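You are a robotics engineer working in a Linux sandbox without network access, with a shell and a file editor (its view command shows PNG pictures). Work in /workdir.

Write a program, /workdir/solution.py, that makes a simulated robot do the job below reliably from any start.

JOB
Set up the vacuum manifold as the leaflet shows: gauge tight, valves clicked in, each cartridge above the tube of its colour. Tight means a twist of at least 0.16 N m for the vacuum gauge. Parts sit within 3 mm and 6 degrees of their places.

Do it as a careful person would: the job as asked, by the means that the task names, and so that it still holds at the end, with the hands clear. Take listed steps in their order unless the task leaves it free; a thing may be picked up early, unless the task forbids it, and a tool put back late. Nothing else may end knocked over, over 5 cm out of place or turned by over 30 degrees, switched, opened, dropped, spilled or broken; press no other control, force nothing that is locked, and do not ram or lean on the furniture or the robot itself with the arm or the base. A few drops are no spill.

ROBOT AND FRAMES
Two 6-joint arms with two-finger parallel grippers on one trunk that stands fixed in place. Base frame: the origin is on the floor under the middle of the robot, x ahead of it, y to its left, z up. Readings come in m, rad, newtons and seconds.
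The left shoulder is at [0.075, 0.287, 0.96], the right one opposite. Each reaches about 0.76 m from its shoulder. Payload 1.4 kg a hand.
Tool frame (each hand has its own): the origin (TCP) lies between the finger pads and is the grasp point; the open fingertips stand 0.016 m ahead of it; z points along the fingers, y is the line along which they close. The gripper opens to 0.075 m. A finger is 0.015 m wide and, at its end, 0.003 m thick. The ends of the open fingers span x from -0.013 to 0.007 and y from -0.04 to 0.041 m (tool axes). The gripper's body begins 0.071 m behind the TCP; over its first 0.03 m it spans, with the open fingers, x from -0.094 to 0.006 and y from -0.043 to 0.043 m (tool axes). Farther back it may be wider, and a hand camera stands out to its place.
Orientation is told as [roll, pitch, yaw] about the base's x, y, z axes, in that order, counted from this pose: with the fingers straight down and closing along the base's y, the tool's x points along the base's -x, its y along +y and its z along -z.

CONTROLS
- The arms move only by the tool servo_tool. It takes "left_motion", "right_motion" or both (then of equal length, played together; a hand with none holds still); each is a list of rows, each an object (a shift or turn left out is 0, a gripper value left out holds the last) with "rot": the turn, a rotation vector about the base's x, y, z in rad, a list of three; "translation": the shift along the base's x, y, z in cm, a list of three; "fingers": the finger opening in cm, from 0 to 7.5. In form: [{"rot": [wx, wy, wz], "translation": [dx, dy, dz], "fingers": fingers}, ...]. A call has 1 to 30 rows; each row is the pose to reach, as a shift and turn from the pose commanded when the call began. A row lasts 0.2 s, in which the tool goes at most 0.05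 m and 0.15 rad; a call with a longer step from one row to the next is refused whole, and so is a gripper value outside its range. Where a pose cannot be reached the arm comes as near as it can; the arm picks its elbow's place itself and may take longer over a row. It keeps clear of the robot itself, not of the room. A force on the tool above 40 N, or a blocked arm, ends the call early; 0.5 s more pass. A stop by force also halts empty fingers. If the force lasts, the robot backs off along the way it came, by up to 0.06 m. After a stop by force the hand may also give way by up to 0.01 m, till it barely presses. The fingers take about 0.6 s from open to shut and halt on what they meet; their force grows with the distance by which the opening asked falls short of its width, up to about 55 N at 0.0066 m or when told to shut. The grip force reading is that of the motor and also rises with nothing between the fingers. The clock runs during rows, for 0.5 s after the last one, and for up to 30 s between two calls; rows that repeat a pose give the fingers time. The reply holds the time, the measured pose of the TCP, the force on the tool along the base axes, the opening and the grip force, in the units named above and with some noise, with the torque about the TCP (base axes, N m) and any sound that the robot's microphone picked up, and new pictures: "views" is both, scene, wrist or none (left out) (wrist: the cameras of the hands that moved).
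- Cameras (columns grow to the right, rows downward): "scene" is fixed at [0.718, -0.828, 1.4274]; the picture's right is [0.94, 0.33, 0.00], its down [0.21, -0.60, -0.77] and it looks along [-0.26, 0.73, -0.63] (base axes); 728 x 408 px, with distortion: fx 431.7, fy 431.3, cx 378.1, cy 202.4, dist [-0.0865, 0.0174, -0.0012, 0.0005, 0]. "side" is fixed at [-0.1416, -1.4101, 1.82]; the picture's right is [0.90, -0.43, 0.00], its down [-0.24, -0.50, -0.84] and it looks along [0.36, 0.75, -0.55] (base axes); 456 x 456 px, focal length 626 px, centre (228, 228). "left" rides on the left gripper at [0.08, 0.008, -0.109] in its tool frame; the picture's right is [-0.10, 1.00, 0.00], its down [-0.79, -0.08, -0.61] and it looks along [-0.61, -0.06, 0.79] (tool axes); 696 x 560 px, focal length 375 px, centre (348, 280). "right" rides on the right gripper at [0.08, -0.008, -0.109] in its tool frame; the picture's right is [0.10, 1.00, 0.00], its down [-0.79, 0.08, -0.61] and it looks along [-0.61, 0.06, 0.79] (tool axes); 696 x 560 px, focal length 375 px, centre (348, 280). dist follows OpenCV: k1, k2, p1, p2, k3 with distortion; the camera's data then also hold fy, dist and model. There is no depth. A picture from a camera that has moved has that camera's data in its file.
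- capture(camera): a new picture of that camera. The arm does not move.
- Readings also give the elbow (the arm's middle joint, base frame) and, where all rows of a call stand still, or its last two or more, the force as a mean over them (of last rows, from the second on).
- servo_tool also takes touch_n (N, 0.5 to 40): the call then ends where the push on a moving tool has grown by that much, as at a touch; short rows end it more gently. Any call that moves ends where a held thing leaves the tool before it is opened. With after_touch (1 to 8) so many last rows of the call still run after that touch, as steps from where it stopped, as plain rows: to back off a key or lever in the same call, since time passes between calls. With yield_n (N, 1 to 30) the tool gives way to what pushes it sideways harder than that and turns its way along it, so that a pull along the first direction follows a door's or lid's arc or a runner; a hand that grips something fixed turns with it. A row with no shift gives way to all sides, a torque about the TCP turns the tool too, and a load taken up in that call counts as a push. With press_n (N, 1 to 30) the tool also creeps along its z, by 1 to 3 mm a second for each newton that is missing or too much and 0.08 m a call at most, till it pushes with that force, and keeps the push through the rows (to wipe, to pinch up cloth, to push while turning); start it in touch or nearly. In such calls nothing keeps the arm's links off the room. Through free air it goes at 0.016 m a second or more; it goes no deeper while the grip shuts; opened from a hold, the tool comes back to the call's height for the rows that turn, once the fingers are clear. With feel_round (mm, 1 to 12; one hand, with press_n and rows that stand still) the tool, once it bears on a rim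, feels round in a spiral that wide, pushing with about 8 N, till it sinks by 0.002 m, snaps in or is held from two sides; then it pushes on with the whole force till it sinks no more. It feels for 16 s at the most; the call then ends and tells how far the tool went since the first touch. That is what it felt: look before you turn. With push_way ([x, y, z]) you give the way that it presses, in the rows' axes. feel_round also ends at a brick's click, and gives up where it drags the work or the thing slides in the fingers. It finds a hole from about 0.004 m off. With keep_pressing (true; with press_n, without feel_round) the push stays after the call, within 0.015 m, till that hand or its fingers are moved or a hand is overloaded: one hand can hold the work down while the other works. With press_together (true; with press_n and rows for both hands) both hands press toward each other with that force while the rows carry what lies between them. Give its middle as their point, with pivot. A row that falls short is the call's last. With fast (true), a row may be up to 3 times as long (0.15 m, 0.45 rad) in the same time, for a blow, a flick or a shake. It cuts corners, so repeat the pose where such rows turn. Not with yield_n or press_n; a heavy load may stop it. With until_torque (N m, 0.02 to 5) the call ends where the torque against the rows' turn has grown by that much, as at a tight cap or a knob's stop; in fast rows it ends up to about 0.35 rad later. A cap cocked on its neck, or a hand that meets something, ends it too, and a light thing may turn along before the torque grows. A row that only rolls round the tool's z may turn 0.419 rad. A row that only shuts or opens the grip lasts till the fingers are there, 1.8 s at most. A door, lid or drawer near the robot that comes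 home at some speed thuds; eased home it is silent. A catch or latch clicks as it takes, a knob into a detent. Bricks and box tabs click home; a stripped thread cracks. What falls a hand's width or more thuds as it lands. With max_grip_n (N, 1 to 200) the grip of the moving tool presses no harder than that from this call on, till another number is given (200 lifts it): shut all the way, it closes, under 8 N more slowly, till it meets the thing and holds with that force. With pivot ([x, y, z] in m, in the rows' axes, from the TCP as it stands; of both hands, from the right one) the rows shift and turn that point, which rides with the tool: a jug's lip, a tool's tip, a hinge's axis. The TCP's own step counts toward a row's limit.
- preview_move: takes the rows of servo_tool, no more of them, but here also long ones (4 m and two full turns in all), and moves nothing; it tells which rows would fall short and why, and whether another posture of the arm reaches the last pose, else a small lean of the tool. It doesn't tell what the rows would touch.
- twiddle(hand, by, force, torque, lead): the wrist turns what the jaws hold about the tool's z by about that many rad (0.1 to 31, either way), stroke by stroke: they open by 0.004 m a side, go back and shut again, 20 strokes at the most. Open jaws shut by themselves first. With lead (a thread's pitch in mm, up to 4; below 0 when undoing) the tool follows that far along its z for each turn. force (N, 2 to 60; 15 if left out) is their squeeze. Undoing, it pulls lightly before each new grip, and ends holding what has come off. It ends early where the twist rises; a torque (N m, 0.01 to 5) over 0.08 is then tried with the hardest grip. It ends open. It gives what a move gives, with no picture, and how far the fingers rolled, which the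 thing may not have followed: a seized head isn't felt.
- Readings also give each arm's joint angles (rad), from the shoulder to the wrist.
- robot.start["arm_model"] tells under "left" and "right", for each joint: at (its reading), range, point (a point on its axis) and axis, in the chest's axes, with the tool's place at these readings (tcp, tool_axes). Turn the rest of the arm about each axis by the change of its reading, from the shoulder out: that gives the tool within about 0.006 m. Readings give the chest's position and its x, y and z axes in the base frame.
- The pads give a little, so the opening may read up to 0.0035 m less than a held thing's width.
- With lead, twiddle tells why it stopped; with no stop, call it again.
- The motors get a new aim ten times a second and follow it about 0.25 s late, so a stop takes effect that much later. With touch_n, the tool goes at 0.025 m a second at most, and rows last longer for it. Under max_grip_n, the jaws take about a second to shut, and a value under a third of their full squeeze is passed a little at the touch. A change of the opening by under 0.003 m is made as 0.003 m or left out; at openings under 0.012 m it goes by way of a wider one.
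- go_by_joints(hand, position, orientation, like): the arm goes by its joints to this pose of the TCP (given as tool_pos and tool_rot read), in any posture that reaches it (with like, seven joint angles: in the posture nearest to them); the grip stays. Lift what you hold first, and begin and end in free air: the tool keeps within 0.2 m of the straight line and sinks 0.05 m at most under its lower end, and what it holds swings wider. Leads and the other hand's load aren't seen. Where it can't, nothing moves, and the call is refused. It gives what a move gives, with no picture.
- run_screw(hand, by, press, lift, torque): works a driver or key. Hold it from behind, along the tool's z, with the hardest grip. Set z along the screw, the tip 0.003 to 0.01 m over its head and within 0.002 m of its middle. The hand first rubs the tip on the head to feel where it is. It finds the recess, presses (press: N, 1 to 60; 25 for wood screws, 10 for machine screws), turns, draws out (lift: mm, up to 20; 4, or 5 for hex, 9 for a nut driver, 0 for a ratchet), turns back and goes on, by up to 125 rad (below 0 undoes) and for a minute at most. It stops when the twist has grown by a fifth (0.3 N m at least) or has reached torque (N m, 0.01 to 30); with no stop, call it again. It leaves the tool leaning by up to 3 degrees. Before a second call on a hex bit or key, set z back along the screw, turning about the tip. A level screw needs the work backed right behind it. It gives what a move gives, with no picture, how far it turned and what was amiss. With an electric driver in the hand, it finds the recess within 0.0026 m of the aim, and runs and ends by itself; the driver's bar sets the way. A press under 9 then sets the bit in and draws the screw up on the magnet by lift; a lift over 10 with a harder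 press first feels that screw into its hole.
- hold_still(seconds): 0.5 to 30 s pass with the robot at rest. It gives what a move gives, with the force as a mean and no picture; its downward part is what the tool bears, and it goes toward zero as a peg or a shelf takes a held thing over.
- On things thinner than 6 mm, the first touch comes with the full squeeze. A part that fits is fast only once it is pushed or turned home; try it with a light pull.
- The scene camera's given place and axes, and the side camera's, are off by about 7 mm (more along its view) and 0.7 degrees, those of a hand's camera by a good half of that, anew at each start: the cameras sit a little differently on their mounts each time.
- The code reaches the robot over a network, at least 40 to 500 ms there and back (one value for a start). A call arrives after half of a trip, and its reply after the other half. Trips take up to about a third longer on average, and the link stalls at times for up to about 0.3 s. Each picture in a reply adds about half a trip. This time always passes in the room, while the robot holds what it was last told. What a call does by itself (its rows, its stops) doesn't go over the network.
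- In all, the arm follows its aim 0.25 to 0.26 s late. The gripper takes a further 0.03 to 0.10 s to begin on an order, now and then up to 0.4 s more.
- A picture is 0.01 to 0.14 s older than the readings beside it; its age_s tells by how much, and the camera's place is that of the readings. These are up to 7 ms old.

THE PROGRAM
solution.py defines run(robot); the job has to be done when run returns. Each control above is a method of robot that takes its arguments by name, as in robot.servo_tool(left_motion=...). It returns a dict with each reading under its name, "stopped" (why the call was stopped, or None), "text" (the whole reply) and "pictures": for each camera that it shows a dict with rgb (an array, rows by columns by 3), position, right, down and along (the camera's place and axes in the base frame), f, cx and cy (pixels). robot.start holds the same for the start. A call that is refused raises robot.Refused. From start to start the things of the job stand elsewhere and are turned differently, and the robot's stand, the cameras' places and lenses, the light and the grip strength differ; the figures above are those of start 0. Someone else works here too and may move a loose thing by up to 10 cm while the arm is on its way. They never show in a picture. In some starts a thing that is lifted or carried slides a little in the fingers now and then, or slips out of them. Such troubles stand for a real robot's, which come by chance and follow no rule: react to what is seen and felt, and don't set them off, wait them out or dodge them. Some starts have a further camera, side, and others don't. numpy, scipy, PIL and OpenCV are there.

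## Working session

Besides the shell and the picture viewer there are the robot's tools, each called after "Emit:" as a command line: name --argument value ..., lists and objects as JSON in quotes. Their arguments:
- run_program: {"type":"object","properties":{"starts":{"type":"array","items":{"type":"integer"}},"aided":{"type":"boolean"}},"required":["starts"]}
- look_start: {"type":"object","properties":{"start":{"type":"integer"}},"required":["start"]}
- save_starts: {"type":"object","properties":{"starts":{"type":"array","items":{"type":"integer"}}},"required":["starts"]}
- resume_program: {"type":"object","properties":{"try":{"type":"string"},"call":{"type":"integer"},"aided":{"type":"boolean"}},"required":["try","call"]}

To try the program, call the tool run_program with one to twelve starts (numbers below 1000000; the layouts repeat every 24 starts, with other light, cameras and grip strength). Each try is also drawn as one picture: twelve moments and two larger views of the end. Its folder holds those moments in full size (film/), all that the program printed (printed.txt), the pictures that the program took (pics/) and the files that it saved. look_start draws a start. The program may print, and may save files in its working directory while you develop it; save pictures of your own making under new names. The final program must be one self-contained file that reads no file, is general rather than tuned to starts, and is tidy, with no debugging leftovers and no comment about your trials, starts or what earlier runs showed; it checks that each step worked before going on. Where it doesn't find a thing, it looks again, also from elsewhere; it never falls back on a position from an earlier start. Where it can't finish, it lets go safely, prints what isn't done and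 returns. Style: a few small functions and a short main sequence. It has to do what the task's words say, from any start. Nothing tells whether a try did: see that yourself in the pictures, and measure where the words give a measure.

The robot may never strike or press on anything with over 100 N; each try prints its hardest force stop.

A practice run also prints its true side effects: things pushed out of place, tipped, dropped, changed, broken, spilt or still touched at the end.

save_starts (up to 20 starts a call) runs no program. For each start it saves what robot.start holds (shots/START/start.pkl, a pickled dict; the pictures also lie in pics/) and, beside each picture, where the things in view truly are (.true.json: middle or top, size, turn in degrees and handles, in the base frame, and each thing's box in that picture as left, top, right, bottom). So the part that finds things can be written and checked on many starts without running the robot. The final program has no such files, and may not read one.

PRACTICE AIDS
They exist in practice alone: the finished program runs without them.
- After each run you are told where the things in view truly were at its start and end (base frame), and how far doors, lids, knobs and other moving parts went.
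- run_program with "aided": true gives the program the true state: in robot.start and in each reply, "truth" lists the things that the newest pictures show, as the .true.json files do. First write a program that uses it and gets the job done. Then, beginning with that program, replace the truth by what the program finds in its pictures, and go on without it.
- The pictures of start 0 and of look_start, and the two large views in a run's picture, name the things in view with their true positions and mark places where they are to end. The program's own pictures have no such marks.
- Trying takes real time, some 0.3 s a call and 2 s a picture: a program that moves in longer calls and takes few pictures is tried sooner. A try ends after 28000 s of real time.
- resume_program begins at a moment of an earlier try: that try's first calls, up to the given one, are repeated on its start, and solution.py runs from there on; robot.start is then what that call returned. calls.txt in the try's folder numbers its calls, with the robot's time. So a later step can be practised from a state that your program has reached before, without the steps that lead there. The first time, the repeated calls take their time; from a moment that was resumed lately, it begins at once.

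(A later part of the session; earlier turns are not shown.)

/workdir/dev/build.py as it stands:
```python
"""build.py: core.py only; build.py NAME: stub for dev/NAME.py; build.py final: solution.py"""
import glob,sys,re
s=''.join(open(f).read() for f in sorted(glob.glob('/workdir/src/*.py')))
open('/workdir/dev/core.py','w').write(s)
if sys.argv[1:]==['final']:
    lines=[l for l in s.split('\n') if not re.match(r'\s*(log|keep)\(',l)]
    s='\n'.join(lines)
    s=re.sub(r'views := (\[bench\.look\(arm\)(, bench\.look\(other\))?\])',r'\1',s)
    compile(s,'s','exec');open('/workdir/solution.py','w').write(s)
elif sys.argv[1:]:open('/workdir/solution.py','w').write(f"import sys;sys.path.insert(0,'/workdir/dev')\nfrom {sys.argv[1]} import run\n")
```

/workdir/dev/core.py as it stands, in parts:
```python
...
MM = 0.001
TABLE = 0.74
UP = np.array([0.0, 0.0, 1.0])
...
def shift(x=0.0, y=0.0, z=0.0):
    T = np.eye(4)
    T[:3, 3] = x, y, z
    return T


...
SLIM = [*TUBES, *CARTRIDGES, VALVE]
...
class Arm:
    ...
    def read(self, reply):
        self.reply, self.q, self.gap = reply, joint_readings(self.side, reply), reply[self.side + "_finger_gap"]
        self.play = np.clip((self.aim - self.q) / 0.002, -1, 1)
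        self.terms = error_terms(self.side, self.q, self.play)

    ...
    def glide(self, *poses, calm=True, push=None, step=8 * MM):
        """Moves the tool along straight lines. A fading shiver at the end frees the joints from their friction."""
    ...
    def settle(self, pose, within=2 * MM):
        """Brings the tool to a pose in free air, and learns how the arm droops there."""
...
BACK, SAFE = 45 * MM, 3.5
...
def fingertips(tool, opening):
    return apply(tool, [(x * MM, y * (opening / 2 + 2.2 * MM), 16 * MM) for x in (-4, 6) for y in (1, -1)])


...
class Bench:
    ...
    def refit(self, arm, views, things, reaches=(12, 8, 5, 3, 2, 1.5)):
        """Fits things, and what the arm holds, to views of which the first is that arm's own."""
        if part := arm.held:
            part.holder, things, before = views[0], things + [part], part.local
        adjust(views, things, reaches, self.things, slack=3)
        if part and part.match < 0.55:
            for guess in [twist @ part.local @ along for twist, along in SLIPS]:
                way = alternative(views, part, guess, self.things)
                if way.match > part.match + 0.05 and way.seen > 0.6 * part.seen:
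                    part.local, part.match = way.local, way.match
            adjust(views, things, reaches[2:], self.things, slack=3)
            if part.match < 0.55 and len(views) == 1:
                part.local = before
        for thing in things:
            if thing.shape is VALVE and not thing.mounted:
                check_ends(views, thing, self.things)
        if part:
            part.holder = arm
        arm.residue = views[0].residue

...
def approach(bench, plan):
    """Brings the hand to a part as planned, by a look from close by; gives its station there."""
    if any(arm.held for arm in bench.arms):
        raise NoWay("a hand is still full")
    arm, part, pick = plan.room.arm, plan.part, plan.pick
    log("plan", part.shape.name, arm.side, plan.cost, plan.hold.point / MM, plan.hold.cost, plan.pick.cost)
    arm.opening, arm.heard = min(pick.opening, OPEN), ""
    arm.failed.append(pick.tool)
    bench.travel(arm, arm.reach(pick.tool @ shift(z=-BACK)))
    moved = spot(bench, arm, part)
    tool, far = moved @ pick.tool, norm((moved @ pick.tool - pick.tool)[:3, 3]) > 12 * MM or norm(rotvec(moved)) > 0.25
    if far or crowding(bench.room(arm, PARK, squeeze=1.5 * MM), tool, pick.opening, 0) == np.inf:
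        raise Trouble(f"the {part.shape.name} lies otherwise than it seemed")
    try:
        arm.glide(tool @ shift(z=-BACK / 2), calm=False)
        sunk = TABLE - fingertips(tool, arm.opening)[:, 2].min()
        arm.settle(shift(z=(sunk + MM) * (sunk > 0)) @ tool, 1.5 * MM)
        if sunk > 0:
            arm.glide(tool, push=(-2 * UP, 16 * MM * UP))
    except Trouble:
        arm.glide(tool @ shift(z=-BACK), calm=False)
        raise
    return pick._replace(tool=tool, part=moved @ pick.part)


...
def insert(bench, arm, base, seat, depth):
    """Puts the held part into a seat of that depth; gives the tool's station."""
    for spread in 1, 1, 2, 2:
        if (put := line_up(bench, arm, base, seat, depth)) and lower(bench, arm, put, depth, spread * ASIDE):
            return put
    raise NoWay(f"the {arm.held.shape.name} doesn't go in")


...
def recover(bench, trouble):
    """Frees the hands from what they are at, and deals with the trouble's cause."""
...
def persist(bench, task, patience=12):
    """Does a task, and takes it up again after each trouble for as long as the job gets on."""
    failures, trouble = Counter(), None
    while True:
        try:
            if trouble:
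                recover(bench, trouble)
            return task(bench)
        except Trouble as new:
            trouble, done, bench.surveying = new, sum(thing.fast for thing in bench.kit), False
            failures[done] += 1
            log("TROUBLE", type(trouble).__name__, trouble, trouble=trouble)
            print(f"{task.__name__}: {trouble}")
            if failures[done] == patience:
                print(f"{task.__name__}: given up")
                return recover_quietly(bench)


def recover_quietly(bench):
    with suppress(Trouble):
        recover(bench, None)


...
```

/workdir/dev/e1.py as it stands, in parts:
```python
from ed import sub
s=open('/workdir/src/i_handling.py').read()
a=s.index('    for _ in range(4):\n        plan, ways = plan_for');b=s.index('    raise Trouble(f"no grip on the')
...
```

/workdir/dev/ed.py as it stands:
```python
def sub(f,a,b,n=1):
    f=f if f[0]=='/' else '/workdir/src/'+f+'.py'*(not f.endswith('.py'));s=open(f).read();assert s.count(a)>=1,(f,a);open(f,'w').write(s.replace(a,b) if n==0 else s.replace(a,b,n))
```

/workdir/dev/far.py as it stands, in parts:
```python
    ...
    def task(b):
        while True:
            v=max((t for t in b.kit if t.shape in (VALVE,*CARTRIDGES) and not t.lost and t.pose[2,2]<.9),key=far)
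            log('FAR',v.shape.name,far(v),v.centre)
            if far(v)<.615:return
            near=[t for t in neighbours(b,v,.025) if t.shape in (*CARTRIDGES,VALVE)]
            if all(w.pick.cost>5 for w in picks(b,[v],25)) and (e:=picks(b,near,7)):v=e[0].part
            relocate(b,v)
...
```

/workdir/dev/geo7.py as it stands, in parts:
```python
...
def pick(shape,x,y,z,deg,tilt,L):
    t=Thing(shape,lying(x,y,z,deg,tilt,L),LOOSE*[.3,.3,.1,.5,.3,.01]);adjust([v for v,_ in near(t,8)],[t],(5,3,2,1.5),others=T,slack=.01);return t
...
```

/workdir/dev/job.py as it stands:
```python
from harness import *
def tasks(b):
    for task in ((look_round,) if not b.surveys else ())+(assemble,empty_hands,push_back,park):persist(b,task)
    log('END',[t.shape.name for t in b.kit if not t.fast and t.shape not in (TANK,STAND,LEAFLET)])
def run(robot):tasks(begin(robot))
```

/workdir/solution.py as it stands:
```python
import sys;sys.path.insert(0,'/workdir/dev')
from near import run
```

Emit:
run_program --starts '[9,14]' --aided true

```text
start 9: the program ran to its end; ended at 178 s after 71 calls; force stops 0; side effects: none; picture: runs/042_start9/film.png
truly, at the start (base frame, m): collection rack middle [0.341, 0.036, 0.786], turned -89.0 degrees; manifold cover middle [0.476, 0.345, 0.765], turned -173.0 degrees; collection tube middle [0.445, -0.34, 0.783], turned -90.0 degrees; sorbent cartridge middle [0.297, -0.189, 0.748], turned -42.0 degrees; collection tube middle [0.445, -0.22, 0.783], turned -90.0 degrees; sorbent cartridge middle [0.303, -0.273, 0.748], turned -26.0 degrees; collection tube middle [0.445, -0.38, 0.783], turned -90.0 degrees; sorbent cartridge middle [0.362, -0.174, 0.748], turned 126.0 degrees; collection tube middle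 [0.445, -0.26, 0.783], turned -90.0 degrees; sorbent cartridge middle [0.431, -0.458, 0.748], turned 124.0 degrees; collection tube middle [0.445, -0.3, 0.783], turned -90.0 degrees; sorbent cartridge middle [0.571, -0.218, 0.748], turned -29.0 degrees; vacuum gauge middle [0.549, 0.22, 0.755], turned 179.0 degrees; flow valve middle [0.554, -0.177, 0.747], turned 95.0 degrees; flow valve middle [0.388, -0.443, 0.747], turned 26.0 degrees; flow valve middle [0.358, -0.353, 0.747], turned 74.0 degrees
truly, at the end (base frame, m): collection rack middle [0.341, 0.036, 0.786], turned -89.0 degrees; manifold cover middle [0.476, 0.345, 0.765], turned -173.0 degrees; collection tube middle [0.445, -0.34, 0.783], turned -90.0 degrees; sorbent cartridge middle [0.301, -0.092, 0.748], turned 16.0 degrees; collection tube middle [0.445, -0.22, 0.783], turned -90.0 degrees; sorbent cartridge middle [0.298, -0.272, 0.748], turned 5.0 degrees; collection tube middle [0.445, -0.38, 0.783], turned -90.0 degrees; sorbent cartridge middle [0.362, -0.175, 0.748], turned 126.0 degrees; collection tube middle [0.445, -0.26, 0.783], turned -90.0 degrees; sorbent cartridge middle [0.431, -0.458, 0.748], turned 124.0 degrees; collection tube middle [0.445, -0.3, 0.783], turned -90.0 degrees; sorbent cartridge middle [0.571, -0.218, 0.748], turned -29.0 degrees; vacuum gauge middle [0.549, 0.22, 0.755], turned 179.0 degrees; flow valve middle [0.554, -0.177, 0.747], turned 95.0 degrees; flow valve middle [0.388, -0.443, 0.747], turned 26.0 degrees; flow valve middle [0.358, -0.353, 0.747], turned 74.0 degrees

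start 14: the program ran to its end; ended at 163 s after 64 calls; force stops 0; side effects: none; picture: runs/042_start14/film.png
truly, at the start (base frame, m): collection rack middle [0.359, -0.059, 0.786], turned -89.0 degrees; manifold cover middle [0.461, 0.172, 0.765], turned 8.0 degrees; collection tube middle [0.504, -0.405, 0.783], turned -91.0 degrees; sorbent cartridge middle [0.437, -0.516, 0.748], turned -180.0 degrees; collection tube middle [0.506, -0.285, 0.783], turned -91.0 degrees; sorbent cartridge middle [0.597, -0.459, 0.748], turned 12.0 degrees; collection tube middle [0.503, -0.445, 0.783], turned -91.0 degrees; sorbent cartridge middle [0.62, -0.108, 0.748], turned 54.0 degrees; collection tube middle [0.505, -0.325, 0.783], turned -91.0 degrees; sorbent cartridge middle [0.452, -0.404, 0.786], turned 146.0 degrees; collection tube middle [0.504, -0.365, 0.783], turned -91.0 degrees; sorbent cartridge middle [0.564, -0.498, 0.748], turned 78.0 degrees; vacuum gauge middle [0.407, 0.318, 0.755], turned 99.0 degrees; flow valve middle [0.393, -0.38, 0.747], turned -66.0 degrees; flow valve middle [0.363, -0.488, 0.747], turned -52.0 degrees; flow valve middle [0.467, -0.235, 0.747], turned 83.0 degrees
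truly, at the end (base frame, m): collection rack middle [0.359, -0.059, 0.786], turned -89.0 degrees; manifold cover middle [0.461, 0.172, 0.765], turned 8.0 degrees; collection tube middle [0.504, -0.405, 0.783], turned -91.0 degrees; sorbent cartridge middle [0.437, -0.516, 0.748], turned -180.0 degrees; collection tube middle [0.506, -0.285, 0.783], turned -91.0 degrees; sorbent cartridge middle [0.597, -0.459, 0.748], turned 12.0 degrees; collection tube middle [0.503, -0.445, 0.783], turned -91.0 degrees; sorbent cartridge middle [0.62, -0.108, 0.748], turned 54.0 degrees; collection tube middle [0.505, -0.325, 0.783], turned -91.0 degrees; sorbent cartridge middle [0.452, -0.404, 0.786], turned 146.0 degrees; collection tube middle [0.504, -0.365, 0.783], turned -91.0 degrees; sorbent cartridge middle [0.564, -0.498, 0.748], turned 78.0 degrees; vacuum gauge middle [0.407, 0.318, 0.755], turned 99.0 degrees; flow valve middle [0.35, -0.336, 0.747], turned -153.0 degrees; flow valve middle [0.361, -0.486, 0.747], turned 39.0 degrees; flow valve middle [0.467, -0.235, 0.747], turned 83.0 degrees
```

```bash
cd /workdir; for k in 9 14; do cut -c1-150 runs/042_start$k/log.txt | sed 's/^\[\([0-9]*\)[^]]*\]/\1/' | grep -v -e neighbour -e spot; done; grep -h -A12 "in hand 9.2 0.53" runs/040*/log.txt | cut -c1-150
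```

```text
0 plan yellow cartridge right 1.75 [0 0 26] 1 0.75
4   settle [-0.355 0.49 0.545]
5 grip 13.9 [-0.348 0.644 0.506]
8 plan yellow cartridge right 3.25 [0 0 26] 0.62 2.63
12   settle [0.156 0.391 0.333]
13 grip 14.3 [0.399 0.383 0.299]
16 plan yellow cartridge right 3.99 [0 0 58] 2.36 1.63
20   settle [-0.147 -0.584 0.352]
21 grip 17.6 [0.007 0.735 0.456]
24 plan red cartridge right 1.79 [0 0 26] 1.65 0.14
28   settle [-0.462 0.584 -0.125]
29 grip 13.9 [-0.199 0.29 0.013]
32 plan red cartridge right 3.76 [0 0 58] 3.15 0.61
36   settle [-0.275 -0.55 0.165]
37 grip 13.4 [-0.201 -0.59 0.163]
40 plan red cartridge right 5.9 [0 0 58] 2.12 3.78
44   settle [-1.4 0.5 -0.2]
45   settle [-0.043 0.472 0.25]
47 grip 0 [-0.517 -0.648 -0.145]
50 TROUBLE the grip on the red cartridge failed @ grasp<run
50 plan valve right 2.78 [0 0 21] 2.25 0.53
54   settle [-0.236 -0.535 0.289]
56 grip 13.2 [-2.7 1.3 -1.5]
59 plan valve right 6.58 [0 0 21] 1.65 4.93
63   settle [-1.2 0.5 0.4]
65 grip 13.2 [-2.5 1.2 -1.6]
68 plan valve right 9.25 [0 0 15.5] 6.05 3.21
0 plan valve right 2.43 [0 0 21] 2.25 0.18
4   settle [-1.7 -0.8 -0.7]
5   settle [0.7 1.7 0]
6   settle [1.1 0.2 1.1]
8 grip 13.3 [-2.2 1.6 -2.1]
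11 plan valve right 6.15 [0 0 15.5] 6 0.15
15   settle [-0.867 -0.132 -0.09]
17 grip 30.4 [-1 -0.7 -2.7]
20 plan valve right 8.22 [0 -4 15.5] 8.05 0.17
24   settle [-0.9 1.1 -0.6]
25   settle [-1 0.1 -0.3]
27 grip 30.4 [-2.8 1.2 -1.9]
30 plan valve right 0.81 [0 0 24] 0.33 0.48
32 plan valve right 1.02 [0 0 21] 0.62 0.4
36   settle [-1.4 0.2 -1]
37   settle [0.731 0.742 -0.056]
39 grip 13 [-3.1 1.8 -1.8]
42 plan valve right 6.78 [0 0 15.5] 6 0.78
46   settle [0.2 1.9 -0]
47   settle [0.711 -0.96 0.784]
49 grip 30.7 [-4 -0.9 -3.1]
52 plan valve right 8.56 [0 4 15.5] 8.18 0.38
57   settle [-0.6 -1.9 -0.2]
58   settle [-0.7 2.7 -0.6]
59   settle [-0.322 0.035 0.777]
61 grip 30.2 [-1.3 0.8 -1.7]
[57 142s 477s 65s] in hand 9.2 0.53 734 [8.4 0.3 7.5] [-0.1 5.2 0.4]
[62 159s 508s 70s] line up 0.78 (0.62) [-1.8 5.2 -11.8] [5.6 0.8 0.6] vs plan [4.7 -0.1 11.4]
[68 178s 536s 71s] line up 0.78 (0.61) [0.1 -0.2 1.6] [-0.008 0.015 -0.041] vs plan [0.17 0.214 0.022]
[69 182s 541s 71s]   settle [0.1 -1.2 0]
[70 185s 544s 71s]   settle [0.014 0.167 -0.011]
[72 196s 561s 71s]   lowered 78 False [0.9 -2.3 73.2] [-0.147 -0.353 -0.22]
[73 202s 572s 72s]   lowered 3 False [1.3 -4.8 2.9] [-0.591 -0.542 -0.387]
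[74 205s 578s 72s]   lowered 3 True [3.3 -0.2 1.8] [-0.277 -0.562 0.109]
[79 211s 587s 72s] seated rack True 0.74 1396 [0.551 0.411 -0.024] [0.012 0.002 -0.081]
[80 215s 592s 72s] plan tank left 0.49 [0 -43.5 88] 0.02 0.25
[82 220s 598s 73s] spot 0.36 507 [0.4 -1.8 0] [-0.004 0.006 0.018]
[84 224s 601s 73s]   settle [-0.85 -0.87 -0.226]
[85 226s 603s 73s] grip 7.8 [-1.1 -0.8 -0.3]
```

```bash
cd /workdir; cat > /tmp/e.py <<'E'
import sys;sys.path.insert(0,'/workdir/dev')
from ed import sub
sub('i_handling','''    try:
        arm.glide(tool @ shift(z=-BACK / 2), calm=False)
        sunk = TABLE - fingertips(tool, arm.opening)[:, 2].min()
        arm.settle(shift(z=(sunk + MM) * (sunk > 0)) @ tool, 1.5 * MM)
        if sunk > 0:
            arm.glide(tool, push=(-2 * UP, 16 * MM * UP))
''','''    sunk = TABLE - fingertips(tool, arm.opening)[:, 2].min()
    try:
        arm.glide(tool @ shift(z=-BACK / 2), calm=False)
        if sunk > max(0, 3 * MM - pick.short):
            arm.settle(shift(z=sunk + MM) @ tool, 1.5 * MM)
            arm.glide(tool, push=(-2 * UP, 16 * MM * UP))
        else:
            arm.settle(tool, 1.5 * MM)
''')
sub('i_handling','''    """Brings the hand to a part as planned, by a look from close by; gives its station there."""
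''','''    """Brings the hand to a part as planned, by a look from close by; gives its station there.

    Where only the very fingertips get hold of a lying part, they are set down on the table.
    """
''')
sub('h_bench','''if part.match < 0.55 and len(views) == 1:''','''if part.match < 0.55 and len(views) == 1 and part.shape in SLIM:''')
sub('j_job','''    failures, trouble = Counter(), None
    while True:
        try:''','''    failures, trouble = Counter(), None
    while patience not in failures.values():
        try:''')
sub('j_job','''            if failures[done] == patience:
                print(f"{task.__name__}: given up")
                return recover_quietly(bench)


def recover_quietly(bench):
    with suppress(Trouble):
        recover(bench, None)
''','''    print(f"{task.__name__}: given up")
    with suppress(Trouble):
        recover(bench, None)
''')
E
python3 /tmp/e.py; python3 dev/build.py final; awk 'length>125' solution.py | wc -l; wc solution.py; python3 - <<'E'
import ast,re
s=open('/workdir/solution.py').read();t=ast.parse(s)
# unused locals and globals
for f in ast.walk(t):
    if isinstance(f,ast.FunctionDef):
        st={n.id for n in ast.walk(f) if isinstance(n,ast.Name) and isinstance(n.ctx,ast.Store)}|{a.arg for a in f.args.args}
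        ld={n.id for n in ast.walk(f) if isinstance(n,ast.Name) and isinstance(n.ctx,ast.Load)}
        if u:=st-ld-{'_','self'}:print(f.name,u)
names=[n.name for n in ast.walk(t) if isinstance(n,(ast.FunctionDef,ast.ClassDef))]+[n.id for a in t.body if isinstance(a,ast.Assign) for n in ast.walk(a) if isinstance(n,ast.Name) and isinstance(n.ctx,ast.Store)]
print([n for n in names if len(re.findall(r'\b%s\b'%n,s))<2])
E
sed -n 1,60p src/b_shapes.py
```

```text
25
 1982 12849 98720 solution.py
leave {'put', 'bench', 'arm'}
push_home {'bench'}
click {'bench'}
['run']


# ---------------------------------------------------------------- shapes (figures in mm)

class Shape:
    """Convex solids, for hiding and clearance, and the edges that a picture shows of them.

    Each edge has a look: the picture channel that rises towards the edge's inner side.
    """

    def __init__(self, name="", clear=False):
        self.name, self.clear, self.solids, self.lines, self.rounds, self.rings = name, clear, [], [], [], []

    def solid(self, corners, look=None):
        corners = np.array(corners, float) * MM
        hull = ConvexHull(corners)
        planes = np.unique(hull.equations.round(6), axis=0)
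        self.solids.append((planes, corners[hull.vertices]))
        on = np.abs(corners @ planes[:, :3].T + planes[:, 3]) < 0.005 * MM
        for i, j in itertools.combinations(hull.vertices if look else (), 2):
            faces = planes[on[i] & on[j], :3]
            if len(faces) == 2 and faces[0] @ faces[1] < 0.97:
                self.lines.append((corners[i], corners[j], faces, look))
        return self

    def box(self, xs, ys, zs, look=None, bevel=0):
        cuts = ((bevel, 0), (0, bevel)) if bevel else ((0, 0),)
        return self.solid([(x - np.sign(x) * u, y - np.sign(y) * v, z)
                           for x in xs for y in ys for z in zs for u, v in cuts], look)

    def wires(self, xs, ys, zs):
        """The edges of a box of glass."""
        self.lines += [(a, b, np.vstack([np.eye(3), -np.eye(3), faces]), "any")
                       for a, b, faces, _ in Shape().box(xs, ys, zs, "any").lines]
        return self

    def round(self, profile, look=None, at=np.eye(4)):
        """A convex solid of revolution, from its (radius, z) profile."""
        self.solid(apply(at, [(r * MM * np.cos(a), r * MM * np.sin(a), z * MM) for r, z in profile
                              for a in np.arange(12) * np.pi / 6]) / MM)
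        if look:
            self.rounds.append((np.array(profile) * MM, at, look))
        return self

    def ring(self, x, y, z, radius, look):
        self.rings.append((np.array([x, y, z]) * MM, radius * MM, look))
        return self

    @cached_property
    def bounds(self):
        corners = np.vstack([corners for _, corners in self.solids])
        return np.array([corners.min(0), corners.max(0)])

    @cached_property
    def skin(self):
        """Points all over its surface; they lie closer on small solids."""
        patches = []
        for _, corners in self.solids:
            step = np.clip(norm(np.ptp(corners, axis=0)) / 10, 3 * MM, 14 * MM)
            points = np.vstack([corners] + [mesh(corners[face], step / 2) for face in ConvexHull(corners).simplices])
```

```bash
cd /workdir; python3 dev/build.py job; cd dev; (OMP_NUM_THREADS=1 timeout 500 python3 fake.py 18 21 > /tmp/f1.txt 2>&1 &  OMP_NUM_THREADS=1 timeout 500 python3 fake.py 23 14 > /tmp/f2.txt 2>&1; wait); cat /tmp/f1.txt /tmp/f2.txt; df -h /workdir | tail -1
```

```text
18 raL0 T6 T6 vaR4 v taR0 tuR0 tuR0 tuR0 tuR0 tuR0 coL1 gaL0 S17/6 vaR1 vaL0F34 vaR2 vaL0F34 vaR2 vaL0F34 vaR4 vaL0F34 vaR2 v vaR4 vaR0F34 caR3 v caR1 caR1 caL1 caR3 caR1 taL0 taL0 sim 1263 pics 143 cpu 123
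21 raL0 T6 T6 taL0 tuR0 tuR0 tuR0 tuR0 tuR0 coL2 v coL6(4:ga) gaL0 S18/7 vaR1 vaL0F34 vaR2 vaL0F34 vaR5 vaL0F34 vaR5 v vaR3 vaR0F33 caL9(5:va) v vaR0 SWEPT[-0.042  0.017 -0.014] 
   !!the valve had to be swept nearer @sweep<relocate<fetch<mount
 vaR8 v vaR8 vaR0F33 caR1 caR5 v caR2 caL2 caR3 caR1 taL0 taL0 taR0 taL0 taL0 sim 1468 pics 161 cpu 147
23 raL0 T6 T6 vaR1 v taL0 tuR0 tuR0 tuR0 tuR0 tuR0 coL2 gaL0 S18/7 vaL1 vaR2 vaL0F34 vaR3 vaL0F34 vaR3 v vaR2 vaR0F33 vaL6 v vaL4 vaR0F33 caR2 caR3 v caR1 caR1 caL3 v caL2 caR2 taL0 taL0 taR0 sim 1337 pics 149 cpu 156
14 raR0 T6 T6 taR0 tuR0 tuR0 tuR0 tuR0 tuR0 coL1 gaL0 S17/6 vaR1 vaL0F34 vaR2 vaR5 v vaL2 vaR0F34 vaR2 v vaR3 vaR9 v vaR3 vaR0F34 caR2 caR6 v caL2 caR8(5:) caR1 caR2 v caR1 taL0 taL0 taR0 sim 1308 pics 146 cpu 176
/dev/vda        252G   23G   59G  29% /
```

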